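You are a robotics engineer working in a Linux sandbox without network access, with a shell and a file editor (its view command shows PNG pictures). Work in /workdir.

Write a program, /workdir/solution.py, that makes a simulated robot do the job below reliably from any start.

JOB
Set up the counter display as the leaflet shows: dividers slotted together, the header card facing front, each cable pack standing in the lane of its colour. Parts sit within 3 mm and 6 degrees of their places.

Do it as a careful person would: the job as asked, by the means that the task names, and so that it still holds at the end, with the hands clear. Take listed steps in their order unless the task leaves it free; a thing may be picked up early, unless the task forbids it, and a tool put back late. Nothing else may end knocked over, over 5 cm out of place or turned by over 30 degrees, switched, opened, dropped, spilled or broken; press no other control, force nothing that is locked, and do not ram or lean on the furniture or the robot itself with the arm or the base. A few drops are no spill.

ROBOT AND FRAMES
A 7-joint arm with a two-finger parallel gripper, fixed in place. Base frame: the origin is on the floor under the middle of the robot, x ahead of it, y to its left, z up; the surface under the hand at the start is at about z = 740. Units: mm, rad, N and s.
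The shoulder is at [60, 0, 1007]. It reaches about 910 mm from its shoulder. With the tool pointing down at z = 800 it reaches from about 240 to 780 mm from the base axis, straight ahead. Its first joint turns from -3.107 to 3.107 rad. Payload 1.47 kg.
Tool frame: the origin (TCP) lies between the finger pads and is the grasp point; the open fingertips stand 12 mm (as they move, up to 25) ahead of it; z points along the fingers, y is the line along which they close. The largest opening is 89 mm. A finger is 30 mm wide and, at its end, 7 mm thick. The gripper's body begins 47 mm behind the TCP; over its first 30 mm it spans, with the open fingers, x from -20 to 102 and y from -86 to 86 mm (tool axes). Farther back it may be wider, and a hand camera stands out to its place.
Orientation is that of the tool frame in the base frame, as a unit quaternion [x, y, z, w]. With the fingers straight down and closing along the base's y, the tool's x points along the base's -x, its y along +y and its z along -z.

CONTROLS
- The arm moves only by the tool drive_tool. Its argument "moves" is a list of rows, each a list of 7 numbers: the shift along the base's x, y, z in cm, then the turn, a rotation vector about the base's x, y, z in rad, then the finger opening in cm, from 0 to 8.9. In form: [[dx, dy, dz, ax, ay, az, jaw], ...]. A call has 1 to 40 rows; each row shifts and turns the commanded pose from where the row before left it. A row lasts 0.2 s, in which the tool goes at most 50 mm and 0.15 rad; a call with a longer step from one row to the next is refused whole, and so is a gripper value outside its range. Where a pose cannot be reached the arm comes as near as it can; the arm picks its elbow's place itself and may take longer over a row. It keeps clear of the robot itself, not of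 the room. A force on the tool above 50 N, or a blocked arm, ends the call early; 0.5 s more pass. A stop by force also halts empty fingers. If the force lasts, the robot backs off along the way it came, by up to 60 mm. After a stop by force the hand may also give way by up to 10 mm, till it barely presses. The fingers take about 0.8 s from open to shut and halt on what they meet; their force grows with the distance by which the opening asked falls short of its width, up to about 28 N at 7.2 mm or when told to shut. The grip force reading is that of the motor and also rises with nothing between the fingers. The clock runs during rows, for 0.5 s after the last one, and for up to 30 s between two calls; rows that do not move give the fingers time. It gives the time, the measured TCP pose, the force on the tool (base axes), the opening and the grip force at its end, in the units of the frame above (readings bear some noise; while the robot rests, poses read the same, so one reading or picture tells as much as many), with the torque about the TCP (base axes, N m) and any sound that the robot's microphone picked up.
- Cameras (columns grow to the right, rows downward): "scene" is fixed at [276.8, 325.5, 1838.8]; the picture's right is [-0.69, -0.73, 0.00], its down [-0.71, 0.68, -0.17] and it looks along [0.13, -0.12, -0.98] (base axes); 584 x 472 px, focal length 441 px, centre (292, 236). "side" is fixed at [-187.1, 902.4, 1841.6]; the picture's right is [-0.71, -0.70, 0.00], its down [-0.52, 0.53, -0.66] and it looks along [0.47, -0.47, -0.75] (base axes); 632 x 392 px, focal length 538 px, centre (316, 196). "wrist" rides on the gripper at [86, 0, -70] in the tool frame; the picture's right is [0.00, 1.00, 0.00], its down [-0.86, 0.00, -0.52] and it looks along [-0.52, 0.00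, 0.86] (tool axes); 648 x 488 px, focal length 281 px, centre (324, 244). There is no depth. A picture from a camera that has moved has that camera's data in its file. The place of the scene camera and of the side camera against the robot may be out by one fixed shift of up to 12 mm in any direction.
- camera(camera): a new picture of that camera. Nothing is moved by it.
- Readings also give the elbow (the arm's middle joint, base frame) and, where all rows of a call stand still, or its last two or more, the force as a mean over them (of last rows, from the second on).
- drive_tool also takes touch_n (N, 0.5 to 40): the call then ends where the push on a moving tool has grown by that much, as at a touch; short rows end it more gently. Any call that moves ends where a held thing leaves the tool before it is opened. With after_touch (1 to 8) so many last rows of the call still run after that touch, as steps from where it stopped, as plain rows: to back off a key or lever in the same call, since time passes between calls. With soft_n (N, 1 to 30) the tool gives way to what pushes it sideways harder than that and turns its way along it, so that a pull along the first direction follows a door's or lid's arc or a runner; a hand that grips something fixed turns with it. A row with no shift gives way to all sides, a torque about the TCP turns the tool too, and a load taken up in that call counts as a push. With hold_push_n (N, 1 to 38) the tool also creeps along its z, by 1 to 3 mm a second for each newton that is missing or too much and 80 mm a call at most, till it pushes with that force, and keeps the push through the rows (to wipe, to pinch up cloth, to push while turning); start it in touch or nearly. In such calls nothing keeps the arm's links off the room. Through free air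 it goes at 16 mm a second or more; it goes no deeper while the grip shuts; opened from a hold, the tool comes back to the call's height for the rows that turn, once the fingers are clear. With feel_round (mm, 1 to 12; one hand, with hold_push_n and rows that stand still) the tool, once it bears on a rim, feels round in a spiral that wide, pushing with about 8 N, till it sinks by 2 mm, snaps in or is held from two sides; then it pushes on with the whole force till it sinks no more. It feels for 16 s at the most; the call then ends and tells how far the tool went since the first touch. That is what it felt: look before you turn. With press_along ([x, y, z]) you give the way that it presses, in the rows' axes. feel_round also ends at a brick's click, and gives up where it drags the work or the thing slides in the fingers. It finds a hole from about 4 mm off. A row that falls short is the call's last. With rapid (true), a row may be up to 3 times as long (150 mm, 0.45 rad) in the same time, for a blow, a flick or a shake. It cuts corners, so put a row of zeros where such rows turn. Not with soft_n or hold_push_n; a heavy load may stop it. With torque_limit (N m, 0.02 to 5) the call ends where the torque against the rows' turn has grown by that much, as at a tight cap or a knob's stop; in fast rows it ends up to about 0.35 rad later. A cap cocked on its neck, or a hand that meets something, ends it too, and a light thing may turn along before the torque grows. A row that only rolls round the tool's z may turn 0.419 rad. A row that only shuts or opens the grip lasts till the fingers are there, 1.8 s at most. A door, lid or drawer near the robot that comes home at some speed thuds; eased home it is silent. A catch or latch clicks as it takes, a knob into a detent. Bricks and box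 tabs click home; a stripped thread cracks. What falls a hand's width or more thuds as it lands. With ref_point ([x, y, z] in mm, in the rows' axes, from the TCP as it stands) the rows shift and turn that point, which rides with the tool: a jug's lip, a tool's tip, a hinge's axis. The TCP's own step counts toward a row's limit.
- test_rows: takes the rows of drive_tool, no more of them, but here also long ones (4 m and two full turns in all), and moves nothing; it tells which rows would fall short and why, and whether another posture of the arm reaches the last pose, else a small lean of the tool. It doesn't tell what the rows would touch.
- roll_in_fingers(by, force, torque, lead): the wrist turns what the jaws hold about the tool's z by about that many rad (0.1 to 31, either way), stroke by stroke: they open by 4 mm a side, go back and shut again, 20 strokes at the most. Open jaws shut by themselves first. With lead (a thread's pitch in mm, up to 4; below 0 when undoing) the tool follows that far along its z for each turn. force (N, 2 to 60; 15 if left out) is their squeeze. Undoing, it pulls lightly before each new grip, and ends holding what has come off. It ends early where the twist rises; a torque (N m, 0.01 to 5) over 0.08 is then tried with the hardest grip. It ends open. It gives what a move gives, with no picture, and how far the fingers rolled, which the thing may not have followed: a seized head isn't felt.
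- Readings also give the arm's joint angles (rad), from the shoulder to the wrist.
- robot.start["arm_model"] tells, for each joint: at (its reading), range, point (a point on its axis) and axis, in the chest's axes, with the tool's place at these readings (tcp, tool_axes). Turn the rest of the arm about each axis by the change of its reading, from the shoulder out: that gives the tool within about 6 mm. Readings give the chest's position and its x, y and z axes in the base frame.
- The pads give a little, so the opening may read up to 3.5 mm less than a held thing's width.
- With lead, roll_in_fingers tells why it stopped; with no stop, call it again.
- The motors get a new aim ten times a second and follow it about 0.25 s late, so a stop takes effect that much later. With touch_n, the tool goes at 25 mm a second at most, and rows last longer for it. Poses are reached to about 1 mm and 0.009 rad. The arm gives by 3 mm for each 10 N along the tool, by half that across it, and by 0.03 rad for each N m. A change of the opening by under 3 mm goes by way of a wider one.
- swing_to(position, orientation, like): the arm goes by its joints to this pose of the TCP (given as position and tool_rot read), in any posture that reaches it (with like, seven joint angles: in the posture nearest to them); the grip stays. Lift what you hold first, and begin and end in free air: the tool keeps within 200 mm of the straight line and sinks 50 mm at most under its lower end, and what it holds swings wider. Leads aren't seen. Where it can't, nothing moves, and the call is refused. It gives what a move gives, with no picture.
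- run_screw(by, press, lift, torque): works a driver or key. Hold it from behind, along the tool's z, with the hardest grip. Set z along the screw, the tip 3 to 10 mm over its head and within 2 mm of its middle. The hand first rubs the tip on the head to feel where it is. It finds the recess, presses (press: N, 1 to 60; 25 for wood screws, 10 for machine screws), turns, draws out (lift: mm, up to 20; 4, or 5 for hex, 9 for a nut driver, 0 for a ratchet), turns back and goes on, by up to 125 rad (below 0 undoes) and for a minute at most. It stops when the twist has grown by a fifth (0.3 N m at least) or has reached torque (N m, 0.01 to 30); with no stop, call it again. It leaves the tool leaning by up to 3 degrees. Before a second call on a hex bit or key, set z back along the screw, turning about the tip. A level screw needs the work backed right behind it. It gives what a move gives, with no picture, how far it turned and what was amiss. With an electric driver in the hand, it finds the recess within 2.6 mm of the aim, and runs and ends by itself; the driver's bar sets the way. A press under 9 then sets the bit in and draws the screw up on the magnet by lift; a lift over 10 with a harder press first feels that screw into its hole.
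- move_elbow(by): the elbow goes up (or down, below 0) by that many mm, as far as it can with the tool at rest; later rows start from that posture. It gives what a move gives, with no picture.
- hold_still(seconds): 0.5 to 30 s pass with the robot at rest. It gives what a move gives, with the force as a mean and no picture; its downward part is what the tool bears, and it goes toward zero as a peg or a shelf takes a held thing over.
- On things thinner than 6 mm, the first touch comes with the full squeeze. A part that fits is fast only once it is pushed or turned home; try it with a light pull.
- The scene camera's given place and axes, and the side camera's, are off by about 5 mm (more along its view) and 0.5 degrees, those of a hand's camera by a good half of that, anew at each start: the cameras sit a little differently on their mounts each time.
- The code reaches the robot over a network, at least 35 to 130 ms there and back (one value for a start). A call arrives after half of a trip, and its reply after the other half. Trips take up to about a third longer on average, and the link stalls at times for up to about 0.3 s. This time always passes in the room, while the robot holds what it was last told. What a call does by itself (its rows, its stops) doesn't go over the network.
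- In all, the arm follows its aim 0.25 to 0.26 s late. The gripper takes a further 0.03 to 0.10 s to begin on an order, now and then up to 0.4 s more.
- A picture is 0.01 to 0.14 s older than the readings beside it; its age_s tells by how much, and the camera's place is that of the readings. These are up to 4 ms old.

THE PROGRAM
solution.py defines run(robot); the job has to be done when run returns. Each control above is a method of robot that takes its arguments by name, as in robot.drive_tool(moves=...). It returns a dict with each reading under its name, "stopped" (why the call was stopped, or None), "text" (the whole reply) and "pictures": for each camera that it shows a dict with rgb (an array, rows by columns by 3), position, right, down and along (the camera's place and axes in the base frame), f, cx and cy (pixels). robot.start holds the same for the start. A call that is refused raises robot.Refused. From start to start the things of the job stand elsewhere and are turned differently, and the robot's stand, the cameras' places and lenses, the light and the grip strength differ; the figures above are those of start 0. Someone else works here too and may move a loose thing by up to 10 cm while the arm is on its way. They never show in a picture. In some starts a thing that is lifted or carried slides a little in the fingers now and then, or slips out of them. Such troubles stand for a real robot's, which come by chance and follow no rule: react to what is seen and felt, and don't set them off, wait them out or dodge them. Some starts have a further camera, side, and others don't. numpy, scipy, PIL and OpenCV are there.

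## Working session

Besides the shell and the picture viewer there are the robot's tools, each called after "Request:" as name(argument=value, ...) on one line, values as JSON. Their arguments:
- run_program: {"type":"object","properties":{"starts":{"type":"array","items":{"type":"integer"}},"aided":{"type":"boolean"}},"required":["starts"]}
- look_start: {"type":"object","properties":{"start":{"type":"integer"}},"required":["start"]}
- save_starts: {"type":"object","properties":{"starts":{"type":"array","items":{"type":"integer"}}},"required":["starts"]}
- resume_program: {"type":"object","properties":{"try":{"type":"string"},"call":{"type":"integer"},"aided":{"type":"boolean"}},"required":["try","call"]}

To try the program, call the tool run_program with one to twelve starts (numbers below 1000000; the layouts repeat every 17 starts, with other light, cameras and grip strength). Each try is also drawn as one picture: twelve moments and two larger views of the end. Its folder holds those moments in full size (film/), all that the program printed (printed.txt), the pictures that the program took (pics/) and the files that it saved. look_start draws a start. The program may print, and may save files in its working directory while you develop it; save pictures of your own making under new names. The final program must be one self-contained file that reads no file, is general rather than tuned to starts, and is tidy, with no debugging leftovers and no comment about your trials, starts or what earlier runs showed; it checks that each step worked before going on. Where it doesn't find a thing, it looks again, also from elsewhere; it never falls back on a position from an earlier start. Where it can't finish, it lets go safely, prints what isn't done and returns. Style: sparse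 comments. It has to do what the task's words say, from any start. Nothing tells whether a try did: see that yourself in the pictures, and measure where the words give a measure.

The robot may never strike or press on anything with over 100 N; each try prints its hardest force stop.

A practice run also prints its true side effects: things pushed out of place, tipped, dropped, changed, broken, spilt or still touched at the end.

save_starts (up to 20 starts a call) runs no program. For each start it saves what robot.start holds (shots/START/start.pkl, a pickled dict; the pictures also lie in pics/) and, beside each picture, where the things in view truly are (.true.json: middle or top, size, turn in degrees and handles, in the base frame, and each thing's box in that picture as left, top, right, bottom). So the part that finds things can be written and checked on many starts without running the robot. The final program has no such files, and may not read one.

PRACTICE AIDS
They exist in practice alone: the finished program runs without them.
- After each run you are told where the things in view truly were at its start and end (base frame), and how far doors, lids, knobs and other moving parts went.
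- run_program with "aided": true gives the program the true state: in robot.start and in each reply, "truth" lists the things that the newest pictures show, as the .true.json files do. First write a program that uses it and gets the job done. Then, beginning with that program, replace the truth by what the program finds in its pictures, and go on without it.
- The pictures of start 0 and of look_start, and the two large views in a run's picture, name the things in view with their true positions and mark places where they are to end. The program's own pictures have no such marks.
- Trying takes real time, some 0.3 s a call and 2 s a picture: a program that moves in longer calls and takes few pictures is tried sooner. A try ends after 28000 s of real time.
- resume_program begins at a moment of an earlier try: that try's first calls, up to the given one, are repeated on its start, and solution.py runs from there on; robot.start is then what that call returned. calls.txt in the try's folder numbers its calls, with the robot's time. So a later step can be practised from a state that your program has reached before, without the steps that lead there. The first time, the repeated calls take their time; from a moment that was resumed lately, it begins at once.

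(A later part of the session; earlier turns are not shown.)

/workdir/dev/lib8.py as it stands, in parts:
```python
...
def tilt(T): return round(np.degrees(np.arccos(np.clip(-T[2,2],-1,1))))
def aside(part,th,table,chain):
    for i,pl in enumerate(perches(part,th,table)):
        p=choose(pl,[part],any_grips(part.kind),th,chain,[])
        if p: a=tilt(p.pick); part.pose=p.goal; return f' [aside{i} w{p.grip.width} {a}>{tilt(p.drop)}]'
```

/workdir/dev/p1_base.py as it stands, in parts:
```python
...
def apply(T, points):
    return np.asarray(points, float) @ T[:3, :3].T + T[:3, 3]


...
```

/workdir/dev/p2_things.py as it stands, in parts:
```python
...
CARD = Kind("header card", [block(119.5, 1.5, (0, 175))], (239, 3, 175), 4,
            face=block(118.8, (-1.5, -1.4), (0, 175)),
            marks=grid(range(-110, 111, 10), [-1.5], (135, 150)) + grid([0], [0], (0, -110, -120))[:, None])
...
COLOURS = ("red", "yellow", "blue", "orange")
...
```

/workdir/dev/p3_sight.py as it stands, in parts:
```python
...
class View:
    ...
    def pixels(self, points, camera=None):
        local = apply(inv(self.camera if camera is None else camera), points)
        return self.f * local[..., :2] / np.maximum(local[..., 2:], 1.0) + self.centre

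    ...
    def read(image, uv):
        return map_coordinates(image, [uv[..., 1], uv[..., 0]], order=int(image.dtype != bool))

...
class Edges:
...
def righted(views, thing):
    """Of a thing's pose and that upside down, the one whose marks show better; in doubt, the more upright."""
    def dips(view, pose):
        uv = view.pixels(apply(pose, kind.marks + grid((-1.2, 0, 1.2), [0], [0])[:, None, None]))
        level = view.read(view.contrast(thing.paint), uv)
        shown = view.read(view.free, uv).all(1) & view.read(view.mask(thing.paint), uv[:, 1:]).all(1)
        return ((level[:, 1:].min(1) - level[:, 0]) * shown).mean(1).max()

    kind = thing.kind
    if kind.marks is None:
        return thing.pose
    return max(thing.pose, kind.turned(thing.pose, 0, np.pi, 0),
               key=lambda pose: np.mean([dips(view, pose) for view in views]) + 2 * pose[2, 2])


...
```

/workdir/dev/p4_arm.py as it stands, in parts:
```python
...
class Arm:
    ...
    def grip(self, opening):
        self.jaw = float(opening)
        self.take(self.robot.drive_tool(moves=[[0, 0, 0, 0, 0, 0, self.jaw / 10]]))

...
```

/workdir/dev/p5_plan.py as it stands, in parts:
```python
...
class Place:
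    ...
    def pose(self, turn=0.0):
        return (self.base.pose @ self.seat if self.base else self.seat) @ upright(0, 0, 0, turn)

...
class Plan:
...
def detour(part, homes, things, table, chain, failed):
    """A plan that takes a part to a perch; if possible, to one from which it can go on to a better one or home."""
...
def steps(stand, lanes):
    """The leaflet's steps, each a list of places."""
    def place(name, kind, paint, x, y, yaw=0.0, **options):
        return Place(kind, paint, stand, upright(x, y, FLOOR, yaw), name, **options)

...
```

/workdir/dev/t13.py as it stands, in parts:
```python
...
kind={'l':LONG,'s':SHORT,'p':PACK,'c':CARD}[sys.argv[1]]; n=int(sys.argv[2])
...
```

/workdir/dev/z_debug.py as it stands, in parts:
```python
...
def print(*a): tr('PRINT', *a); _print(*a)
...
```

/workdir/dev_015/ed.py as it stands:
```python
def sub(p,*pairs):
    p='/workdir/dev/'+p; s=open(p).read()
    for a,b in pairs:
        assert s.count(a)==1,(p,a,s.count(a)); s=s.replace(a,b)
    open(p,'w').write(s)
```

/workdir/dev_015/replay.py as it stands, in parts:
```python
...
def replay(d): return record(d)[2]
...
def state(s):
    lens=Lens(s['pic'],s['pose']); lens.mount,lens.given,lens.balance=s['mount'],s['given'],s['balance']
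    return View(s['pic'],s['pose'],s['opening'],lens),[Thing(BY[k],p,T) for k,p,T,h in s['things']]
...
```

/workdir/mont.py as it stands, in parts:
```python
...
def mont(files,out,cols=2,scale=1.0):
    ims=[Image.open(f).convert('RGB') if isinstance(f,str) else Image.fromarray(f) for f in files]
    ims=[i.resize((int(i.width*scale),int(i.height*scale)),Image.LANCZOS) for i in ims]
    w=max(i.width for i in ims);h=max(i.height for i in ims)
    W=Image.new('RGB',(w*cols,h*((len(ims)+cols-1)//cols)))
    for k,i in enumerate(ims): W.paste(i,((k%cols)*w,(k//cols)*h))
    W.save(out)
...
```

```bash
cd /workdir && cat dev/p6_job.py
```

```text
# The job.

NEEDED = [(RACK, "wood", 1), (LONG, "white", 1), (SHORT, "white", 3), (CARD, "green", 1),
          *((PACK, colour, 2) for colour in COLOURS)]
SWEEPS = [(540, 90, range(-50, 101, 25)), (370, -90, range(85, -66, -25)),
          (440, 90, range(-62, 100, 25)), (620, -90, range(88, -63, -25))]
PATIENCE = 12
LOOKOUT, ALL_ROUND = 965.0, rad([-135, -45, 45, 135])
HOVER, ENTERED = 72.0, 32.0
FEELERS = [(0, 0), (0, 0), (0, 0), (1.2, 0), (-1.2, 0), (0, 1.2), (0, -1.2), (2.2, 0), (-2.2, 0), (0, 0)]


class Job:
    def __init__(self, robot):
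        self.robot, self.arm = robot, Arm(robot)
        self.lens = Lens(robot.start["pictures"]["wrist"], self.arm.pose)
        self.stand = self.table = self.plan = self.hold = None
        self.things, self.lost, self.steps, self.failed = [], [], [], []

    @property
    def places(self):
        return [place for step in self.steps for place in step]

    @property
    def loose(self):
        placed = [place.part for place in self.places]
        return [thing for thing in self.things if thing.kind in PARTS and thing not in placed]

    def assign(self, place, part):
        self.stand.riders = [rider for rider in self.stand.riders if rider is not place.part] + [part] * bool(part)
        place.part = part

    # Looking

    def look(self):
        picture = self.robot.camera(camera="wrist")["pictures"]["wrist"]
        return View(picture, self.arm.pose, self.arm.opening, self.lens)

    def look_from(self, pose):
        while crowding(within_reach(pose), UP, OPEN, self.things) == np.inf:
            pose = shifted(pose, 30 * UP)
        self.arm.jaw = OPEN
        self.arm.go(within_reach(pose))
        return self.look()

    def tour(self, poses):
        """Views from those of some poses that the arm gets to."""
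        views = []
        for pose in poses:
            with suppress(Trouble):
                views.append(self.look_from(pose))
        return views or [self.look()]

    def sweep(self, r, turn, angles):
        return self.tour(self.lens.aimed(polar(r, a, TABLE), a + rad(turn), rad(25), 460) for a in rad(angles))

    def look_around(self, target, headings, height=LOOKOUT):
        distance = (height - self.lens.aimed(target, 0, 0, 1)[2, 3]) / self.lens.mount[2, 2]
        rolls = np.clip(np.sort(wrap(azimuth(target) - headings)), -2.8, 2.8)
        return self.tour(self.lens.aimed(target, azimuth(target) - roll, 0, distance) for roll in rolls)

    def take_stock(self):
        """Sweeps the table till the stand and all parts are found."""
        views = []
        for sweep in SWEEPS:
            views += self.sweep(*sweep)
            if not self.stand:
                self.lens.set_balance(views)
                self.find_stand(views)
            if self.stand and sweep is not SWEEPS[0] and self.find_parts(views):
                self.table = bare_table(views, self.things)
                self.things += leaflets(self.table, self.things)
                return
        raise Trouble("not all parts were found" if self.stand else "the stand was not found")

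    def find_stand(self, views):
        """The stand is the dark box with four coloured labels; it also serves to calibrate the camera."""
        for _, box in search(views, STAND, "dark", []):
            close = self.look_around(box.middle, box.front + rad([0, 90, 180, 270])) if radius(box.middle) > 280 else []
            for pose in (box.pose, box.pose @ HALF_TURN) if close else ():
                stand = replace(box, pose=pose)
                calibrate(self.lens, close, stand)
                lanes, clearness = read_labels(close, stand.pose)
                if clearness > 0.15:
                    stand.riders = [Thing(LABEL, c, stand.pose @ frame((x, FRONT, 0))) for x, c in zip(LANES, lanes)]
                    calibrate(self.lens, close + views, stand)
                    self.stand, self.things, self.steps = stand, [stand, *stand.riders], steps(stand, lanes)
                    return
                self.lens.mount = self.lens.given

    def find_parts(self, views):
        """Adds the parts that are not known yet; tells whether all are now."""
        complete = True
        for kind, paint, count in NEEDED:
            missing = count - sum((t.kind, t.paint) == (kind, paint) for t in self.things)
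            if missing:
                found = [thing for score, thing in search(views, kind, paint, self.things) if score > 0.13][:missing]
                self.things += found + [Thing(HOLDER, "wood", card.pose) for card in found if kind is CARD]
                complete &= len(found) == missing
        return complete

    def follow_stand(self, views):
        """Keeps up with small shifts of the stand; tells whether it is still seen there."""
        pose, share = fit(views, self.stand, self.things, ON_TABLE)
        if share > 0.3:
            self.stand.move(pose)
        return share > 0.3

    def find_stand_again(self):
        old = self.stand.pose
        views = self.look_around(self.stand.middle, azimuth(old[:3, 3]) + ALL_ROUND, CRUISE)
        for sweep in SWEEPS:
            for _, pose in [(0, old), *sightings(views, STAND, "dark", [])]:
                for turn in (np.eye(4), HALF_TURN):
                    self.stand.move(pose @ turn)
                    self.stand.move(fit(views, self.stand, self.things, ON_TABLE, (14, 8))[0])
                    if read_labels(views, self.stand.pose)[1] > 0.15 and self.follow_stand(views):
                        return
            self.stand.move(old)
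            views += self.sweep(*sweep)
        raise Trouble("the stand was not found again")

    def find_again(self, part, views):
        """Finds a part that has fallen or been moved: in these views or in sweeps, then from close by."""
        covered = any(not other.standing and other.gap(part.hull) < 10 for other in self.loose)
        for sweep in SWEEPS:
            pose, score = locate(views, part, self.things, self.table)
            if score > 0.2:
                seen = replace(part, pose=pose)
                height = max(seen.hull[:, 2].max() + 60, LOOKOUT)
                close = self.look_around(seen.middle, azimuth(seen.middle) + ALL_ROUND, height)
                pose, score = locate(close, seen, self.things, self.table, 50)
            part.checked = score > 0.4
            if part.checked or covered:
                part.pose = pose if part.checked else part.pose
                self.lost.remove(part)
                self.things.append(part)
                return
            views = views + self.sweep(*sweep)
        raise Trouble(f"the {part} was not found again")

    def lose(self, part):
        self.things.remove(part)
        self.lost.append(part)

    def review(self, spot):
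        """Looks round a spot and finds again whatever is no longer where it was."""
        views = self.look_around(spot * (1, 1, 0) + TABLE * UP, azimuth(spot) + ALL_ROUND, CRUISE - 40)
        if np.linalg.norm((self.stand.middle - spot)[:2]) < 220 and not self.follow_stand(views):
            self.find_stand_again()
        for part in self.loose:
            if np.linalg.norm((part.middle - spot)[:2]) < 220:
                pose, share = measure(views, part, self.things)
                part.checked = share > 0.45
                if part.checked:
                    part.pose = pose
                else:
                    self.lose(part)
        for part in sorted(self.lost, key=lambda part: -part.kind.size[0]):
            self.find_again(part, views)

    # Handling

    def approach(self, plan):
        """Measures a standing part from close by, with the hand above it."""
        part = plan.part
        side = -part.pose[:3, 1]
        if part.kind is not CARD and side @ outward(part.pose) > 0:
            side = -side
        aside = {PACK: 0, CARD: 60}.get(part.kind, 40)
        view = self.look_from(shifted(plan.pick, 80 * UP + aside * side))
        pose, share = measure([view], part, self.things)
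        if share > 0.5:
            part.pose = pose
        elif not part.checked:
            raise Trouble(f"the {part} is not where it was")
        part.checked = False

    def reach(self, plan):
        """Feels its way down to where the hand begins its way in to a part."""
        self.arm.jaw = plan.grip.jaws[0]
        self.arm.go(shifted(plan.pick, plan.way_in), step=5, touch_n=6)
        self.arm.trim(shifted(plan.pick, plan.way_in), [(0, 0, 25)], 0.8)

    def grasp(self, plan):
        arm, part, grip = self.arm, plan.part, plan.grip
        if part.standing and plan.final:
            self.approach(plan)
            arm.jaw = grip.jaws[0]
            arm.glide(shifted(plan.pick, 1.6 * plan.way_in), shifted(plan.pick, plan.way_in), step=12)
        else:
            self.reach(plan)
        stop = plan.pick @ frame((0, 0, -7 * grip.by_edges))
        if went := arm.line(stop, step=5, touch_n=4):
            arm.trim(stop, [(0, 0, 25)], 0.8)
            if grip.by_edges:
                arm.line(arm.aim @ frame((0, 0, 12)), step=0.6, touch_n=3)
            arm.grip(max(grip.width - 12, 0))
        if not (went and max(0.5 * grip.width, grip.width - 5) < arm.opening < grip.width + 2):
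            arm.grip(grip.jaws[0])
            arm.line(shifted(plan.pick, plan.way_in), step=5, touch_n=8)
            raise Trouble(f"the {part} was not gripped" if went else f"the hand met something near the {part}")
        # The pads square the part up and centre it; in their plane it stays as it was.
        off = twist(inv(arm.pose) @ plan.pick) * (1, 0, 1, 0, 1, 0)
        self.plan, self.hold = plan, frame(off[:3], off[3:]) @ inv(grip.tool)

    def see_hold(self, view, slack, slides):
        """Measures how the held part sits in the fingers, where it may have slid down by one of some lengths."""
        part = replace(self.plan.part, pose=self.arm.pose @ self.hold)
        pose, share = fit_from([view], part, [], slack, [shifted(part.pose, -slide * UP) for slide in slides])
        if share > 0.3:
            self.hold = inv(self.arm.pose) @ pose

    def carry(self, goal):
        """Takes the held part above a tool pose, no higher than it needs to clear what is in the way."""
        arm, part = self.arm, self.plan.part
        arm.glide(shifted(arm.aim, 30 * UP), step=8)
        if self.plan.grip.by_edges:
            self.see_hold(self.look(), (2, 3, 0.5, 0.005, 0.005, 0.04), (0, -3, 3))
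        points = np.vstack([apply(self.hold, part.kind.hull), *map(corners, hand_boxes(arm.opening))])

        def raised(T):
            return within_reach(shifted(T, (level - apply(T, points)[:, 2].min()) * UP))

        for level in TABLE + np.array([80, 130, 205, 285]):
            first, hops = raised(arm.aim), arm.hops(raised(goal), 0.3, raised)
            route = [first] + [pose for pose, _ in hops]
            swept = np.vstack([apply(between(a, b, share), points)
                               for a, b in zip(route, route[1:]) for share in (0, 0.25, 0.5, 0.75, 1)])
            if min(thing.gap(swept) for thing in self.things if thing is not part) > 18:
                break
        arm.glide(way_up(arm.aim, first[2, 3])[0], first, step=16)
        arm.swing(hops)

    def take_aim(self, plan):
        """Sees how the part hangs and where the stand is; gives the tool pose that seats the part."""
        if plan.final:
            view = self.look()
            if plan.part.kind is PACK:
                self.see_hold(view, (0.7, 2, 4, 0.05, 0.01, 0.03), (0, 5, 10, 15))
            part = replace(plan.part, pose=self.arm.pose @ self.hold)
            others = [thing for thing in self.things if thing is not plan.part] + [part]
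            if part.kind in (LONG, SHORT):
                # A held divider lies in the tool's middle plane, so any offset seen is the camera's.
                pose, share = fit([view], part, others, (0, 0.5, 0, 0, 0, 0), (4, 2, 2))
                if share > 0.5:
                    self.lens.mount = shifted(self.lens.mount, (part.pose - pose)[:3, 3] @ self.arm.pose[:3, :3])
            pose, share = fit([view], self.stand, others, ON_TABLE)
            if share < 0.2:
                raise Trouble("the stand is not where it was")
            self.stand.move(pose)
        return plan.goal @ inv(self.hold)

    def set_down(self, plan):
        arm, kind, base = self.arm, plan.part.kind, plan.place.base
        half = kind.size[0] / 2
        stride, force, torque = (20, 3, 1) if kind is PACK else (2.5, 4, 0.2)
        ahead = -45 * self.stand.pose[:3, 1] * (kind is PACK and plan.final)
        self.carry(shifted(plan.goal @ inv(self.hold), ahead))
        goal = self.take_aim(plan)
        arm.glide(way_up(goal, arm.aim[2, 3])[0], shifted(goal, HOVER * UP), step=16)
        # It counts as down when it is lower than anything that it can catch on; it may have slid in the fingers.
        down = max(plan.early + 2.5, 15 if kind is SHORT or (base and base.kind is RACK) else 28)
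        along = 0.0
        for across, turn in FEELERS:
            goal = self.take_aim(plan) @ self.hold @ upright(along, across, 0, turn / half) @ inv(self.hold)
            arm.trim(shifted(goal, HOVER * UP), apply(self.hold, [(-half, 0, 0), (half, 0, 0)]), 0.5)
            if arm.feel_down(shifted(goal, ENTERED * UP), stride, force, torque):
                arm.line(shifted(arm.aim, ((plan.early or -4) - ENTERED) * UP), step=1.2, touch_n=5)
            if base and base is not self.stand and (arm.pose - goal)[2, 3] > down:
                arm.feel_round()
            if (arm.pose - goal)[2, 3] < down:
                plan.part.pose = plan.goal
                return self.release()
            along += 0.8 * np.clip(arm.torque @ (goal @ self.hold)[:3, 1] / 0.15, -1, 1) * plan.final
            arm.glide(shifted(arm.aim, (HOVER - (arm.pose - goal)[2, 3]) * UP), step=8)
        raise Trouble(f"the {plan.part} does not go in")

    def release(self):
        arm, jaw, self.plan = self.arm, self.plan.grip.jaws[1], None
        arm.grip(jaw)
        arm.glide(shifted(arm.aim, way_out(arm.aim, arm.aim @ self.hold)), step=8)
        arm.rise()

    def drag(self, plan):
        arm, part = self.arm, plan.part
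        self.reach(plan)
        arm.line(shifted(plan.pick, 8 * UP), step=5, touch_n=3)
        arm.line(shifted(arm.aim, -16 * UP), step=1.5, touch_n=3)
        arm.press_along(((plan.goal @ part.kind.pivot)[:3, 3] - part.middle) * (1, 1, 0))
        part.pose = plan.goal
        arm.rise()

    def move(self, plan):
        """Carries out a plan; the tool pose of a stage that fails is kept in mind."""
        plan.part.handled += 1
        stages = [(self.grasp, plan.pick), (self.set_down, plan.drop)] if plan.grip.width else [(self.drag, plan.pick)]
        for stage, tool in stages:
            self.failed.append(tool)
            try:
                stage(plan)
            except Slip:
                self.failed.pop()
                raise
            self.failed.pop()

    def set_aside(self, part):
        """Moves a part to where it can be gripped better; tells whether there was a way."""
        homes = [place for place in self.places if not place.part]
        plan = detour(part, homes, self.things, self.table, self.arm.chain, self.failed)
        if plan:
            self.move(plan)
            self.review(part.middle)
        return bool(plan)

    def bring(self, places):
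        """One move toward filling these places; parts that lie astray on the stand go first."""
        for place, part in itertools.product(places, self.loose):
            if place.holds(part):
                return self.assign(place, part)
        loose = [part for part in self.loose if part.handled < PATIENCE]
        astray = [part for part in loose
                  if (np.abs(apply(inv(self.stand.pose), part.hull)[:, :2]) < (122, 48)).all(1).any()]
        wanted = [part for part in loose if any(place.takes(part) for place in places)]
        near = [part for part in loose if part.handled < 2 and part not in wanted
                and any(part.gap(other.hull) < 40 for other in wanted)]

        def unblocked(part, place, turn):
            column = np.vstack([apply(shifted(place.pose(), up * UP), part.kind.hull) for up in range(0, 60, 6)])
            return all(other.gap(column) > 0 for other in astray if other is not part)

        for parts in (astray, wanted, near):
            plan = choose(places, [part for part in parts if part in wanted], top_grips(places[0].kind),
                          self.things, self.arm.chain, self.failed, unblocked)
            if plan:
                self.move(plan)
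                return self.assign(plan.place, plan.part)
            if any(self.set_aside(part) for part in parts):
                return
        self.failed.clear()
        raise Trouble(f"there is no way to bring the {places[0].name}")

    def inspect(self, places):
        """Looks at the parts in these places and reopens those that are off."""
        dividers = places[0].paint == "white"
        headings = self.stand.front + rad([-40, 140 if dividers else 40])
        views = self.look_around(self.stand.middle + 35 * UP, headings, LOOKOUT + 15)
        if not self.follow_stand(views):
            raise Trouble("the stand is not where it was")
        for place in places:
            part = place.part
            slack = (2, 2, 0, 0.03 * (part.kind is CARD), 0, 0.03)
            pose, share = fit(views, part, self.things, slack)
            if share < 0.5:
                starts = [shifted(part.pose, high * UP) for high in (5, 15, 25, 35)]
                raised, better = fit_from(views, part, self.things, (2, 2, 3, 0.03, 0.03, 0.03), starts)
                pose, share = (raised, better) if better > share + 0.15 else (pose, share)
            part.pose = righted(views, replace(part, pose=pose))
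            if share < 0.25 or not place.holds(part):
                self.assign(place, None)
            if share < 0.25:
                self.lose(part)
        if self.lost:
            raise Trouble(f"the {self.lost[0]} is not in its place")

    def withdraw(self):
        """Puts back what the hand holds and lifts it clear."""
        arm = self.arm
        with suppress(Trouble):
            if self.plan and arm.holding():
                part = self.plan.part
                rest = next((t for t in self.things if t.kind in GROOVES and t.gap(part.hull) < -5), None)
                origin = Place(part.kind, part.paint, rest, inv(rest.pose) @ part.pose if rest else part.pose)
                self.set_down(Plan(origin, part, self.plan.grip))
        with suppress(Trouble):
            if self.plan and arm.holding():
                arm.line(shifted(arm.aim, (TABLE - arm.aim[2, 3]) * UP), step=4, touch_n=4)
        if self.plan:
            self.lose(self.plan.part)
            self.release()
        arm.rise()

    def fill(self, steps):
        """Does the last of these steps, and what has come undone of the others."""
        shown = [place for step in steps for place in step if (place.paint == "white") == (steps[-1][0].paint == "white")]
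        spot = None
        for _ in range(10):
            try:
                if spot is not None:
                    self.withdraw()
                    self.review(spot)
                spot = None
                for step in steps:
                    while empty := [place for place in step if not place.part]:
                        self.bring(empty)
                self.inspect(shown)
                if all(place.part for place in shown):
                    return
            except Trouble as why:
                print(f"Trying again: {why}.")
                spot = self.arm.pose[:3, 3]
        raise Trouble("a step would not work")


def run(robot):
    job = Job(robot)
    try:
        job.take_stock()
        for count in range(len(job.steps)):
            job.fill(job.steps[:count + 1])
    except Trouble as why:
        print(f"Stopped: {why}.")
        with suppress(Trouble):
            job.withdraw()
    undone = [place.name for place in job.places if not place.part] if job.steps else ["everything"]
    print(f"Not done: {'; '.join(undone)}." if undone else "The display is set up.")
```

```bash
cd /workdir && cat dev/z_debug.py; cat dev/t14.py; cat dev/replay.py; cat dev/tr.sh; ls dev runs
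```

```text
import pickle, time, traceback
np.set_printoptions(precision=1, suppress=True, linewidth=200)
TR = []; LOG = []; ST = {}
OPT = dict(drops={}, most=4, steps=None, cap=1100, drag=0, moved=0, again=0, late=22)
class Cut(BaseException): pass
def tr(*x): TR.append(f"{len(LOG)} " + ' '.join(f'{v:.2f}' if isinstance(v, float) else str(v) for v in x))
SN = {}
def snap():
    i = ST.pop('snap', 0)
    if i:
        j = ST['job']; rep = LOG[i - 1][2]
        SN[i] = dict(pic=rep['pictures']['wrist'], truth=rep.get('truth'), pose=j.arm.pose, opening=j.arm.opening, mount=j.lens.mount, given=j.lens.given, balance=j.lens.balance, things=[(t.kind.name, t.paint, j.arm.pose @ j.hold if h else t.pose.copy(), h) for t in j.things for h in [bool(j.plan) and t is j.plan.part]])
class Rec:
    def __init__(s, r): s.r, s.start, s.Refused = r, r.start, r.Refused
    def __getattr__(s, n):
        def f(**k):
            snap(); fake = False
            if len(LOG) > OPT['cap']: raise Cut
            if n == 'swing_to' and ST.get('drop') is not None:
                a = ST['job'].arm; way = np.array(k['position']) - a.pose[:3, 3]; c = max(int(np.linalg.norm(way) / 22), 1)
                if ST['drop'] < c: n_, k = 'drive_tool', dict(moves=[[*map(float, way / c / 10), 0, 0, 0, a.jaw / 10]] * c); return getattr(s, n_)(**k)
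                ST['drop'] -= c
            if n == 'drive_tool' and ST.get('drop') is not None:
                m = k['moves']
                if ST['drop'] < len(m):
                    d = ST['drop']; w = ST['job'].arm.opening / 10 + 0.5
                    k = dict(moves=m[:d] + [[*r[:6], w] for r in m[d:d + 3]]); fake = True; ST['drop'] = None
                else: ST['drop'] -= len(m)
            try: rep = getattr(s.r, n)(**k)
            except s.r.Refused as e: LOG.append((n, k, str(e))); tr('REFUSED', str(e)[:200]); raise
            if fake:
                rep = dict(s.r.drive_tool(moves=[[0, 0, 0, 0, 0, 0, m[0][6]]])); rep['stopped'] = 'practice: the held thing left the tool'
            LOG.append((n, k, rep))
            if n == 'camera': ST['snap'] = len(LOG)
            if rep.get('truth'): ST['truth'] = rep['truth']
            if rep.get('stopped'): tr('   stop:', rep['stopped'][:60], np.array(rep['contact_force']), np.array(rep['position']))
            if 'feel_round' in k: tr('  FEEL', [l for l in rep['text'].split('\n') if 'feel' in l or 'felt' in l][:2])
            return rep
        return f
def deg6(T): t = twist(T); return np.concatenate([t[:3], np.degrees(t[3:])])
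def spy(owner, name, say, before=None):
    old = owner[name] if isinstance(owner, dict) else getattr(owner, name)
    def new(*a, **k):
        if before: before(*a, **k)
        ST['d'] = ST.get('d', 0) + (name in ('fit_from', 'search', 'locate'))
        try: r = old(*a, **k)
        finally: ST['d'] -= name in ('fit_from', 'search', 'locate')
        if not ST['d'] and say: say(r, *a, **k)
        return r
    if isinstance(owner, dict): owner[name] = new
    else: setattr(owner, name, new)
def _fit(r, views, thing, *a, **k): tr('  fit', thing, float(r[1]), deg6(inv(thing.pose) @ r[0]))
def _loc(a, goal):
    j = ST['job']; return deg6(inv(goal @ j.hold) @ a.pose @ j.hold) if j.plan else deg6(inv(goal) @ a.pose)
def _state(t):
    c = [q for q in ST.get('truth') or [] if q['name'] == str(t)]; q = min(c, key=lambda q: np.linalg.norm(q['centre'] - t.middle), default=None)
    return (t.middle, 'up', (t.pose[2, :3] * 100).round(), 'TRUE', *((q['centre'] - t.middle, q['tilt']) if q else ()))
def _tilt(T): return round(np.degrees(np.arccos(np.clip(-T[2, 2], -1, 1))))
def _carry(j, goal):
    p = OPT['drops'].get(j.plan.part.kind.name, 0) if id(j.plan.part) not in ST else OPT['again']
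    if ST.get('n', 0) < OPT['most'] and ST['rng'].random() < p:
        ST[id(j.plan.part)] = 1; ST['n'] = ST.get('n', 0) + 1; ST['drop'] = int(ST['rng'].integers(3, OPT['late'])); tr('INJECT', ST['drop'])
def _plan(j, p):
    if p.final and p.part.standing and ('m', id(p.part)) not in ST and ST['rng'].random() < OPT['moved']:
        ST['m', id(p.part)] = 1
        for _ in range(50):
            a = ST['rng'].random() * 6.3; T = shifted(p.part.pose, ST['rng'].uniform(10, 100) * np.array([np.cos(a), np.sin(a), 0])) @ upright(0, 0, 0, ST['rng'].normal() * .3)
            if p.part.kind is PACK and min(t.gap(apply(T, PACK.hull)) for t in j.things if t is not p.part) > 15: tr('BELIEF', (T - p.part.pose)[:2, 3]); p.part.pose = T; break
    tr('PLAN', p.place.name or 'aside ' + (p.place.base.kind.name if p.place.base else 'table'), '|', p.part, p.part.middle.round(), 'tilts', _tilt(p.pick), _tilt(p.drop), 'w', p.grip.width, 'to', (p.goal @ p.part.kind.pivot)[:3, 3].round(), p.goal[2, :3].round())
_detour = detour
def detour(part, homes, things, table, chain, failed):
    if part.lying and ('d', id(part)) not in ST:
        ST['d', id(part)] = 1
        if ST['rng'].random() < OPT['drag'] and (p := choose(perches(part, things, table)[-1], [part], presses(part), things, chain, failed)): tr('FORCED DRAG'); return p
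    t0 = time.process_time(); p = _detour(part, homes, things, table, chain, failed); tr('detour' if p else 'NOPLAN', part, time.process_time() - t0); return p
_steps = steps
def steps(*a): s = _steps(*a); return [s[k] for k in OPT['steps']] if OPT['steps'] else s
G = globals()
spy(G, 'fit', _fit); spy(G, 'fit_from', _fit)
spy(G, 'search', lambda r, v, kind, paint, *a: tr('search', kind.name, paint, [(round(float(s), 2), *t.middle[:2].round().astype(int).tolist()) for s, t in r]))
spy(G, 'calibrate', lambda r, lens, v, st: tr('calib', lens.mount[:3, 3], st.pose[:3, 3], 'labels', read_labels(v[:4], st.pose)[1]))
spy(G, 'locate', lambda r, v, t, *a: tr('LOCATE', t, len(v), float(r[1]), *_state(replace(t, pose=r[0]))))
spy(Job, 'move', None, _plan)
spy(Arm, 'press_along', lambda r, a, s: tr('  DRAGGED', s, a.pose[:3, 3], a.force))
spy(Arm, 'trim', lambda r, a, goal, *x: tr('  trim', _loc(a, goal)))
spy(Arm, 'feel_down', lambda r, a, goal, *x: tr('  down' if r else '  CATCH', _loc(a, goal), a.force, (a.torque * 100).round()))
spy(Job, 'grasp', lambda r, j, p: tr('  held', j.arm.opening, deg6(inv(p.pick) @ j.arm.pose)))
spy(Job, 'carry', lambda r, j, g: (ST.update(drop=None), tr('  carried', round(j.plan.part.kind.lowest(j.arm.pose @ j.hold) - TABLE))), _carry)
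spy(Job, 'release', None, lambda j: tr('  seated', deg6(inv(j.plan.goal) @ j.arm.pose @ j.hold), 'w', j.arm.opening))
spy(Job, 'review', lambda r, j, s: [tr('REVIEW', t, *_state(t)) for t in j.loose if t.checked and not t.standing])
spy(Job, 'inspect', lambda r, j, pl: [tr('INSPECT', p.name, bool(p.part), min((deg6(inv(p.pose(s) @ p.kind.pivot) @ t.pose @ p.kind.pivot) for s in p.turns), key=lambda e: abs(e[5]))) for p, t in ST['pl']], lambda j, pl: ST.update(pl=[(p, p.part) for p in pl]))
spy(Job, '__init__', lambda r, j, *a: ST.update(job=j))
_print = print
def print(*a): tr('PRINT', *a); _print(*a)
_run = run
def run(robot):
    t0 = time.time(); ST['rng'] = np.random.default_rng(int(robot.start['pictures']['wrist']['rgb'].sum()))
    try: _run(Rec(robot))
    except Cut: print('CUT OFF')
    except BaseException: print(traceback.format_exc()[-700:])
    tr('time', time.time() - t0, time.process_time())
    open('trace.txt', 'w').write('\n'.join(TR) + '\n')
    snap(); pickle.dump((dict(robot.start), LOG, SN), open('rec.pkl', 'wb'))
"""marks test on recorded LOCATE results"""
exec(open('/workdir/dev/replay.py').read())
import re
for d in sys.argv[1:]:
    SN=replay(d); ks=sorted(SN); L=[l.split() for l in open(f'/workdir/runs/{d}/trace.txt')]
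    for l in L:
        if l[1] in('LOCATE','INSPECT') and ('divider' in l or 'card' in l):
            c=int(l[0]); nxt=[k for k in ks if k>c]
            if not nxt: continue
            n=4 if l[1]=='LOCATE' else 2; V=[state(SN[k])[0] for k in [k for k in ks if k<=c][-n:]]; th=state(SN[nxt[0]])[1]
            if l[1]=='LOCATE':
                if any(m[1]=='LOCATE' and 0<int(m[0])-c<20 for m in L): continue
                at=np.array(re.search(r'\[(.*?)\]',' '.join(l))[1].split(),float); T=[t for t in th if t.kind.marks is not None and np.linalg.norm(t.middle-at)<2]
            else: T=[t for t in th if t.kind.name==l[2]+' '+l[3] and np.linalg.norm(t.middle-th[0].middle)<100][:1]
            for t in T:
                def dips(view,pose):
                    uv = view.pixels(apply(pose, t.kind.marks + grid((-1.2, 0, 1.2), [0], [0])[:, None, None])); level = view.read(view.contrast(t.paint), uv)
                    shown = view.read(view.free, uv).all(1) & view.read(view.mask(t.paint), uv[:, 1:]).all(1)
                    return ((level[:, 1:].min(1) - level[:, 0]) * shown).mean(1).max()
                print(f"{d[-2:]}:{c}{l[1][0]}{t.kind.name[0]} {t.pose[2,2]:.1f} {np.mean([dips(v,t.pose) for v in V]):.0f}/{np.mean([dips(v,t.kind.turned(t.pose,0,np.pi,0)) for v in V]):.0f}",end=' | ')
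"""replay(dir, upto): runs the try's own solution.py on its recorded replies; SN[call] = snapshots after each stand/part fit"""
import pickle,sys,os,copy,glob; sys.path.insert(0,'/workdir')
from mont import mont
def record(d): return pickle.load(open(glob.glob(f'/workdir/runs/{d}')[0]+'/rec.pkl','rb'))
def replay(d): return record(d)[2]
def deg6(T): t = twist(T); return np.concatenate([t[:3], np.degrees(t[3:])])
exec(open('/workdir/dev/load.py').read())
BY={k.name:k for k in globals().copy().values() if isinstance(k,Kind)}
def state(s):
    lens=Lens(s['pic'],s['pose']); lens.mount,lens.given,lens.balance=s['mount'],s['given'],s['balance']
    return View(s['pic'],s['pose'],s['opening'],lens),[Thing(BY[k],p,T) for k,p,T,h in s['things']]
def show(SN,calls,cols=2,sc=1,out='/tmp/a.png',reach=2):
    ims=[]
    for c in calls:
        v,th=state(SN[c]); ims.append(draw(v,[t for t in th if t.paint!='wood'],th,reach,sc))
    mont(ims,out,cols,1)
def near(SN,c): return max(k for k in SN if k<=c)
def crops(items,cols=2,out='/tmp/a.png',size=(320,250),sc=2):
    """items: (dir, call, (x,y))"""
    ims=[]; last=None
    for d,c,(x,y) in items:
        if d!=last: SN=replay(d); last=d
        v,th=state(SN[near(SN,c)]); im=draw(v,[t for t in th if t.paint!='wood'],th,2,sc); ims.append(im[int(sc*y):int(sc*(y+size[1])),int(sc*x):int(sc*(x+size[0]))])
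    mont(ims,out,cols,1)
def wire(v,pose,boxes,sc,im,col=(255,0,255)):
    for b in boxes:
        c=corners(b)
        for i in range(8):
            for j in range(i):
                if (c[i]!=c[j]).sum()==1:
                    p=((v.pixels(apply(pose,c[[i,j]]))+.5)*sc-.5).round().astype(int); cv2.line(im,tuple(p[0]),tuple(p[1]),col,1)
def around(v,point,size=(200,150),sc=2,wires=()):
    im=cv2.resize((255*np.clip(v.raw*v.lens.balance/255,0,1)**.8).astype(np.uint8),None,fx=sc,fy=sc,interpolation=cv2.INTER_CUBIC)
    for t in wires: wire(v,t.pose,t.kind.boxes,sc,im)
    x,y=np.clip(v.pixels(np.array(point,float))-np.array(size)/2,0,np.array([648,488])-size).astype(int)
    return im[y*sc:(y+size[1])*sc,x*sc:(x+size[0])*sc]
#!/bin/sh
# tr.sh RUN FROM TO [all]
P="fit |search|calib|trim|down|carried|FEEL|detour|INJECT|practice"; [ -n "$4" ] && P="search|calib"
grep -vE "$P" /workdir/runs/$1/trace.txt | awk -v a=$2 -v b=$3 '$1>=a && $1<=b' | sed -e 's/stopped in row [0-9]*: //; s/the force on the tool changed by as much a*/touch/; s/ divider//g; s/  */ /g; s/Trying again: //' | cut -c1-160
dev:
ba.py
ba2.py
calls.py
chk.py
col.py
e2.py
e3.py
e4.py
e5.py
e6.py
e7.py
ed.py
gm.py
grip.py
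held.py
lib10.py
lib13.py
lib8.py
load.py
meas.py
meas2.py
moved.py
old
orth.py
p1_base.py
p2_things.py
p3_sight.py
p4_arm.py
p5_plan.py
p6_job.py
replay.py
score.py
slip.py
surv.py
swings.py
t1.py
t10.py
t11.py
t12.py
t13.py
t14.py
t2.py
t3.py
t4.py
t5.py
t6.py
t7.py
t8.py
t9.py
tex.py
tr.sh
xlib.py
z_debug.py

runs:
002_start9
003_start2
004_start4
005_start4
006_start23
006_start28
007_start17
007_start19
007_start20
007_start22
007_start24
007_start25
007_start26
007_start27
007_start30
007_start33
008_start17
009_start19
010_start34
010_start35
010_start37
010_start38
010_start39
010_start41
011_start19
012_start23
012_start28
012_start34
012_start37
012_start43
012_start44
012_start46
012_start49
013_start19
013_start23
013_start28
013_start33
013_start34
013_start37
013_start44
013_start49
014_start19
014_start23
014_start33
014_start34
014_start37
014_start44
015_start40
015_start52
015_start55
015_start56
015_start58
015_start59
015_start62
015_start63
015_start64
015_start65
016_start68
016_start69
016_start70
016_start71
016_start72
016_start73
016_start74
016_start75
016_start79
016_start80
```

```bash
cd /workdir && sed -i 's/L=\[l.split() for l in open(f.\/workdir\/runs\/{d}\/trace.txt.)\]/L=[l.split() for l in open(f"\/workdir\/runs\/{d}\/trace.txt") if len(l.split())>1 and l.split()[0].isdigit()]/' dev/t14.py && time python dev/t14.py 016_start70 016_start71 016_start80 016_start72 016_start68 015_start52 015_start55 015_start56 2>&1 | tail -20; cat dev/t8.py dev/lib8.py
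```

```text
70:188Il 1.0 -1/17 | 70:231Ls -0.9 1/-0 | 70:276Ls 1.0 -2/-0 | 71:248Il 1.0 26/-1 | 71:291Ls 1.0 -0/-1 | 71:374Ls 0.0 63/-0 | 80:183Il 1.0 -1/2 | 80:229Ls 0.0 103/-1 | 72:135Il 1.0 56/-2 | 68:572Il 1.0 38/-2 | 68:617Ls -0.0 100/-0 | 68:663Ls -0.1 103/-0 | 52:92Il 1.0 29/-1 | 52:215Il 1.0 -2/0 | 52:215Is 1.0 0/2 | 52:215Is 1.0 0/2 | 52:215Is 1.0 0/2 | 52:260Ih 1.0 0/0 | 52:467Ih 1.0 0/0 | 52:609Ih 1.0 0/0 | 52:637Ih 1.0 0/0 | 52:735Ih 1.0 0/0 | 55:93Il 1.0 35/-3 | 55:212Il 1.0 -5/-1 | 55:212Is 1.0 -0/1 | 55:212Is 1.0 -0/1 | 55:212Is 1.0 -0/1 | 55:254Ih 1.0 0/0 | 55:400Ih 1.0 0/0 | 56:91Il 1.0 43/-3 | 56:138Ls 0.8 69/-1 | 56:414Ls 0.1 106/-1 | exec(open('/workdir/dev/lib8.py').read())
if __name__=='__main__':
  for d in sys.argv[1:]:
    t0=time.time(); th,table,chain=scene(d); out=f"{d} {round(time.time()-t0)}s leaf{sum(t.kind is LEAFLET for t in th)}"; t0=time.time(); placed=[]
    for step in steps(th[0],COLOURS):
        todo=list(step)
        while todo:
            parts=[t for t in th if t not in placed and any(p.takes(t) for p in todo)]
            p=choose(todo,parts,top_grips(todo[0].kind),th,chain,[])
            if not p:
                r=aside(parts[0],th,table,chain); out+=r or ' FAIL'
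                if not r or out.count('aside')>3: todo.pop()
                continue
            out+=f' {str(p.part)[0]}{tilt(p.pick)}/{round(cramp(p.pick))}'; p.part.pose=p.goal; placed.append(p.part); todo.remove(p.place)
    print(out,round(time.time()-t0),flush=True)
"""offline planner on a recorded layout: scene(d) -> things, table, chain"""
exec(open('/workdir/dev/surv.py').read())
def scene(d):
    c=f'/tmp/sc_{d}.pkl'
    if not os.path.exists(c):
        V,th,T=survey(d); start=record(d)[0]
        for kind,paint,count in NEEDED:
            f=[t for s,t in search(V,kind,paint,th)[:count]]; th+=f
            if kind is CARD: th.append(Thing(HOLDER,'wood',f[0].pose))
        tb=bare_table(V,th); th+=leaflets(tb,th)
        pickle.dump(([(t.kind.name,t.paint,t.pose) for t in th],tb,{k:v for k,v in start.items() if k!='pictures'}),open(c,'wb'))
    th,tb,start=pickle.load(open(c,'rb')); th=[Thing(BY[k],p,T) for k,p,T in th]; th[0].riders=th[1:5]
    return th,tb,Chain(start,frame(start['position'],Rotation.from_quat(start['tool_rot']).as_rotvec()))
def tilt(T): return round(np.degrees(np.arccos(np.clip(-T[2,2],-1,1))))
def aside(part,th,table,chain):
    for i,pl in enumerate(perches(part,th,table)):
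        p=choose(pl,[part],any_grips(part.kind),th,chain,[])
        if p: a=tilt(p.pick); part.pose=p.goal; return f' [aside{i} w{p.grip.width} {a}>{tilt(p.drop)}]'
real	0m4.335s
user	0m3.591s
sys	0m0.886s
```

```bash
cd /workdir && cat > /tmp/v.py <<'E'
exec(open('/workdir/dev/replay.py').read())
SN=replay('015_start55'); ims=[]
for c in sorted(SN):
    v,th=state(SN[c]); card=[t for t in th if t.kind is CARD]
    if card and 212<c<256:
        t=card[0]; im=cv2.resize((255*np.clip(v.raw*v.lens.balance/255,0,1)**.8).astype(np.uint8),None,fx=1,fy=1)
        for k,col in enumerate([(255,0,0),(0,0,255),(255,0,255)]):
            for p in v.pixels(apply(t.pose,CARD.marks[k])): cv2.circle(im,tuple(p.round().astype(int)),1,col,-1)
        ims.append(im); print(c)
mont(ims[:6],'/tmp/a.png',3,1)
E
python /tmp/v.py
```

```text
216
224
226
250
254
```

View /tmp/a.png

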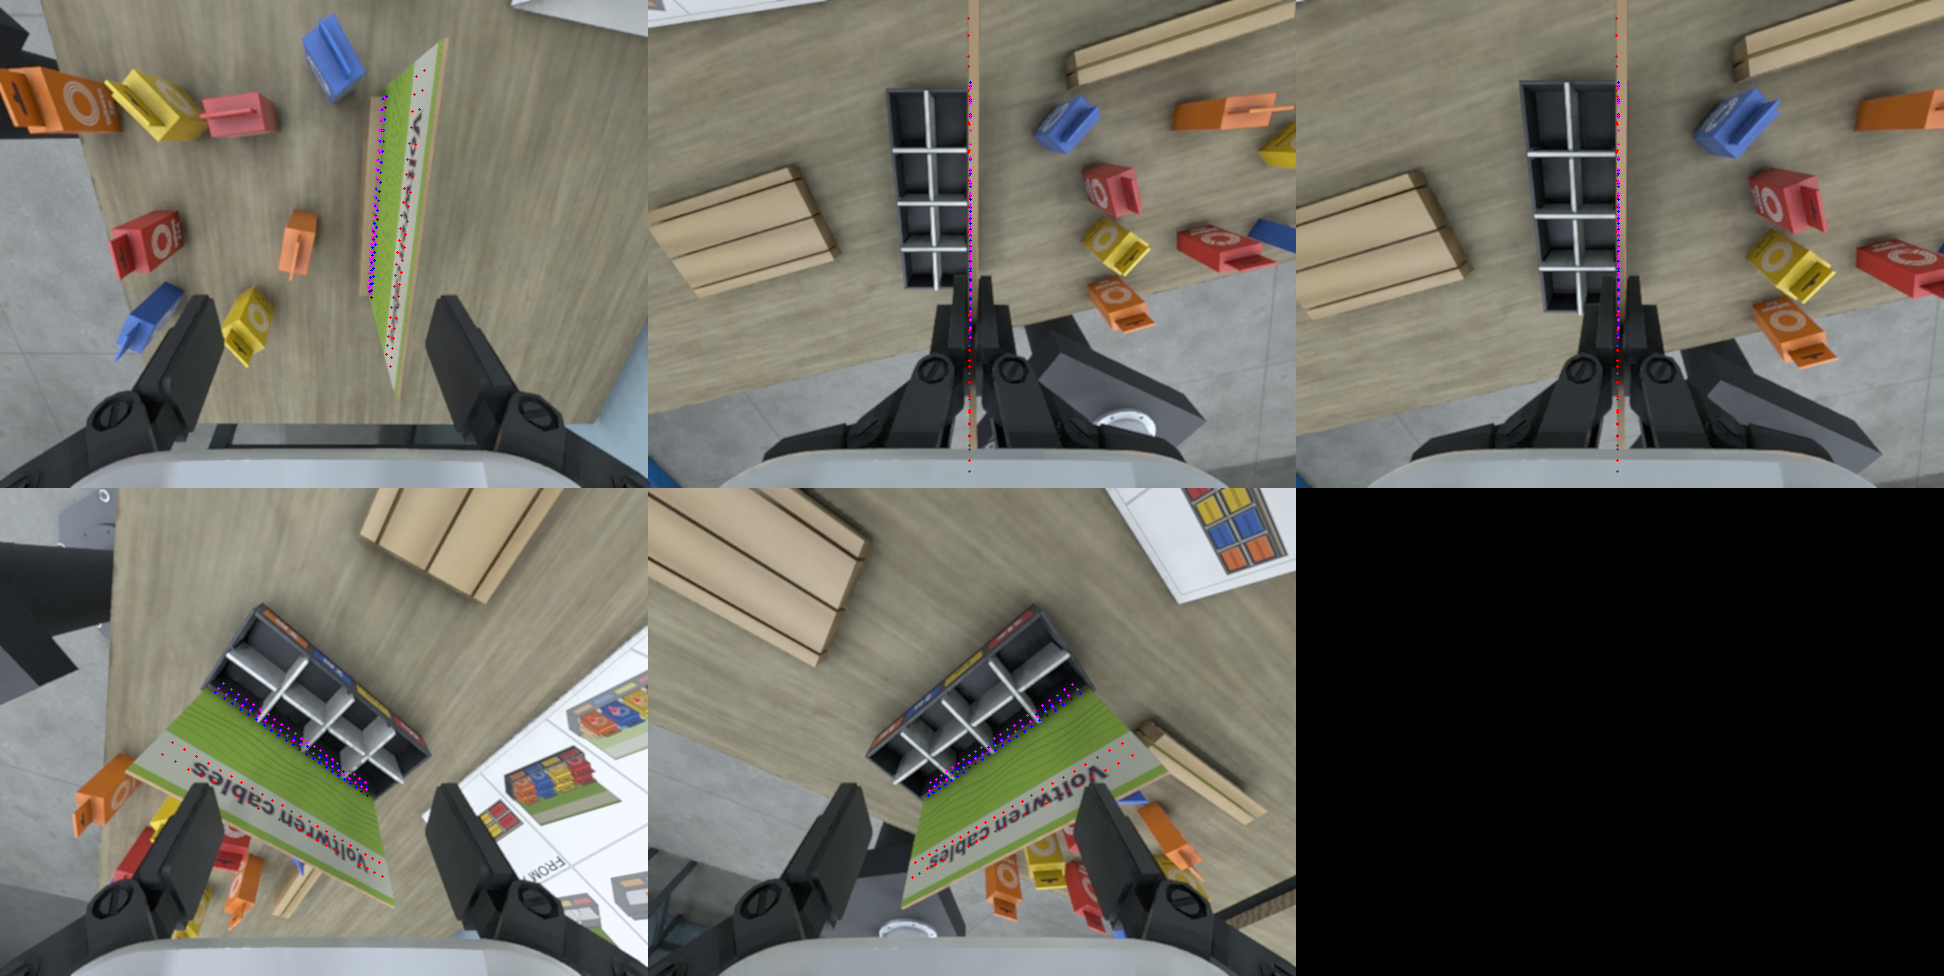

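```bash
cd /workdir && python - <<'E'
exec(open('dev/ed.py').read())
sub('p3_sight.py',("key=lambda pose: np.mean([dips(view, pose) for view in views]) + 2 * pose[2, 2])","key=lambda pose: max(np.mean([dips(view, pose) for view in views]), 0) + 5 * pose[2, 2])"))
s=open('dev/lib8.py').read()
s=s[:s.index('def aside')]+'''def aside(part,th,table,chain):
    homes=[p for st in steps(th[0],COLOURS) for p in st]
    p=detour(part,homes,th,table,chain,[])
    if p: a=tilt(p.pick); part.pose=p.goal; return f' [aside {p.place.base.kind.name if p.place.base else "table"} w{p.grip.width} {a}>{tilt(p.drop)}]'
'''
open('dev/lib8.py','w').write(s)
E
cat dev/t13.py dev/lib13.py; ls /tmp/sc_* 2>/dev/null
(time python dev/t8.py 015_start40 015_start52 015_start55 015_start56 015_start58 015_start59 015_start62 015_start63 > /tmp/o1 2>&1) 2>&1 | grep real & (time python dev/t8.py 015_start64 015_start65 016_start68 016_start70 016_start71 016_start75 014_start33 014_start44 014_start49 013_start49> /tmp/o2 2>&1) 2>&1 | grep real; wait; cat /tmp/o1 /tmp/o2
```

```text
exec(open('/workdir/dev/lib13.py').read())
kind={'l':LONG,'s':SHORT,'p':PACK,'c':CARD}[sys.argv[1]]; n=int(sys.argv[2])
for d in sys.argv[3:]:
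  for k in range(n):
    rng=np.random.default_rng([k,int(d[-2:])]); th,table,chain=scene(d); part,homes=prepare(th,kind,rng); a=part.middle
    for _ in range(300):
        at=a+(th[0].middle-a)*rng.random()+rng.normal(size=3)*50
        att=frame(turn=(np.pi/2*rng.choice([-1,1]),0,0)) if kind is not PACK or rng.random()<.7 else frame(turn=(0,np.pi/2,0))
        T=kind.levelled(upright(*at,rng.random()*6.3)@att@inv(kind.pivot),0); H=apply(T,kind.hull)
        room=min(min(t.gap(H),gap(kind.boxes,T,t.hull)) for t in th if t is not part)
        if 0<room<(12 if k%2 else 999) and not (np.abs(apply(inv(th[0].pose),H)[:,:2])<(122,48)).all(1).any(): break
    else: continue
    part.pose=T; print(d[-2:],k,part.middle[:2].round(),round(room),rescue(part,th,table,chain,homes),flush=True)
exec(open('/workdir/dev/lib8.py').read())
def name(p):
    b=p.place.base.kind.name[:4] if p.place.base else 'tab'
    return f"[{'DRAG' if not p.grip.width else 'w%d'%p.grip.width} {b} {'xyz'[np.abs(p.goal[2,:3]).argmax()]} {tilt(p.pick)}>{tilt(p.drop)}]"
def rescue(part,th,table,chain,homes):
    out=''; t0=time.time()
    for _ in range(5):
        p=choose(homes,[part],top_grips(part.kind),th,chain,[])
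        if p: return f'OK {out} {name(p)} {time.time()-t0:.0f}s'
        p=detour(part,homes,th,table,chain,[])
        if not p: break
        out+=name(p); part.pose=p.goal
    return f'FAIL {out} {time.time()-t0:.0f}s'
def prepare(th,kind,rng):
    """puts earlier parts in place; gives the part and its homes"""
    S=steps(th[0],COLOURS); i={LONG:0,SHORT:1,CARD:2}.get(kind) if kind is not PACK else rng.integers(3,5)
    done=[p for s in S[:i] for p in s]+list(rng.permutation(S[i])[:rng.integers(len(S[i]))]); used=[]
    for p in done:
        t=next(t for t in th if p.takes(t) and t not in used); t.pose=p.pose(); used.append(t)
    homes=[p for p in S[i] if p not in done]
    return rng.choice([t for t in th if t not in used and homes[0].takes(t)]),homes
/tmp/sc_014_start19.pkl
/tmp/sc_014_start23.pkl
/tmp/sc_014_start33.pkl
/tmp/sc_014_start37.pkl
/tmp/sc_015_start40.pkl
/tmp/sc_015_start52.pkl
/tmp/sc_015_start55.pkl
/tmp/sc_015_start56.pkl
/tmp/sc_015_start58.pkl
/tmp/sc_015_start59.pkl
/tmp/sc_015_start62.pkl
/tmp/sc_015_start63.pkl
/tmp/sc_015_start64.pkl
/tmp/sc_015_start65.pkl
real	3m27.273s
real	5m21.163s
015_start40 0s leaf1 l30/0 s10/0 s35/0 [aside rack w3 60>60] s25/0 h20/0 r11/0 o11/0 y24/0 b24/0 o11/0 r11/0 y11/0 b11/0 53
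015_start52 0s leaf1 l15/0 s10/0 s10/0 s10/0 h10/0 r11/0 b11/0 o11/0 y11/0 r11/0 b11/0 o11/3 y11/10 15
015_start55 0s leaf1 l20/0 s10/0 s20/0 s35/0 h10/0 r11/0 b11/0 o11/0 y11/0 y11/0 o11/0 r0/0 b11/0 19
015_start56 0s leaf1 l20/0 s10/0 s20/0 s35/0 h10/0 b11/0 r11/0 o11/0 y11/0 r11/0 b11/0 o11/0 y11/0 18
015_start58 0s leaf1 l15/0 s10/0 s10/0 s10/0 h10/0 o11/0 r11/0 b20/0 y20/0 o11/0 r11/0 b20/4 y20/0 42
015_start59 0s leaf1 l15/0 s10/0 s10/0 s10/0 h10/0 y11/0 o11/0 r11/0 b11/0 b11/0 r11/0 o11/38 y0/25 20
015_start62 0s leaf2 l35/0 s10/0 s35/0 s60/0 h10/0 b11/0 r11/0 o11/0 y11/0 b11/0 r11/0 o11/0 y0/0 21
015_start63 0s leaf1 l20/0 s10/0 s20/0 s35/0 h10/0 b11/0 r11/0 o11/0 y11/0 b11/0 r11/0 o11/0 y11/0 20
015_start64 0s leaf1 l15/0 s10/0 s10/0 s10/0 h10/0 b11/0 r11/0 o11/0 y11/0 b11/0 r11/0 o11/7 y11/0 18
015_start65 0s leaf1 l15/0 s10/0 s10/0 s15/0 h10/0 b11/0 r11/0 o11/0 y11/0 b11/0 r11/0 o11/0 y11/0 18
016_start68 32s leaf1 l15/0 s10/0 s20/0 s20/0 h10/0 y11/0 o11/0 r11/0 b11/0 y11/0 o11/3 r11/17 b11/0 15
016_start70 30s leaf1 l15/0 s10/0 s10/0 s15/0 h10/0 b11/0 r11/0 o11/0 y11/0 r11/0 o11/7 y11/0 b20/0 17
016_start71 31s leaf1 l20/0 s10/0 s20/0 s35/0 h10/0 b11/0 r11/0 o11/0 y11/0 r11/0 b11/0 o11/0 y11/5 21
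016_start75 31s leaf1 l15/0 s10/0 s10/0 s10/0 h10/0 o11/0 r11/0 b20/0 y20/0 o11/0 r11/0 b20/4 y20/0 37
014_start33 0s leaf1 l20/0 s10/0 s20/0 s30/0 h10/0 b11/0 r11/0 o11/0 y11/0 b11/0 r11/0 o11/0 y11/0 17
014_start44 31s leaf1 l15/0 s10/0 s10/0 s10/0 h10/0 b11/0 r11/0 o11/0 y11/0 y11/0 o11/0 r11/0 b11/0 21
Traceback (most recent call last):
  File "/workdir/dev/t8.py", line 4, in <module>
    t0=time.time(); th,table,chain=scene(d); out=f"{d} {round(time.time()-t0)}s leaf{sum(t.kind is LEAFLET for t in th)}"; t0=time.time(); placed=[]
                                   ~~~~~^^^
  File "<string>", line 6, in scene
  File "<string>", line 10, in survey
  File "<string>", line 5, in replay
  File "<string>", line 4, in record
IndexError: list index out of range
```

```bash
cd /workdir && cat dev/calls.py; grep -nE "PRINT|FEEL|Traceback" runs/016_start69/trace.txt | cut -c1-220 | head -30
```

```text
exec(open('/workdir/dev/replay.py').read())
d,a,b=sys.argv[1],int(sys.argv[2]),int(sys.argv[3])
start,LOG,SN=record(d)
for j in range(a-1,b):
    n,k,rep=LOG[j]
    if not isinstance(rep,dict): print(j+1,n,rep); continue
    if n=='camera': continue
    m=np.array(k.get('moves',[[0]*7])); T=frame(rep['position'],Rotation.from_quat(rep['tool_rot']).as_rotvec())
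    print(j+1,n[:5],len(m),(m[:,:3].sum(0)*10).round(1),m[-1,6].round(1),'t',rep['clock'],rep['position'],'z',T[:3,2].round(2),'w',rep['grip_width'],'F',rep['contact_force'],'q',np.round(rep['joint angles'],1),(rep.get('stopped') or '')[:int(sys.argv[4]) if len(sys.argv)>4 else 40],rep.get('sound') or '')
19:59 PRINT Trying again: the part slipped out.
80:313 PRINT Trying again: the long divider does not go in.
85:342   FEEL []
89:366   FEEL []
93:390   FEEL []
95:392 PRINT     ~~~~^^^^^^^^^^^^
```

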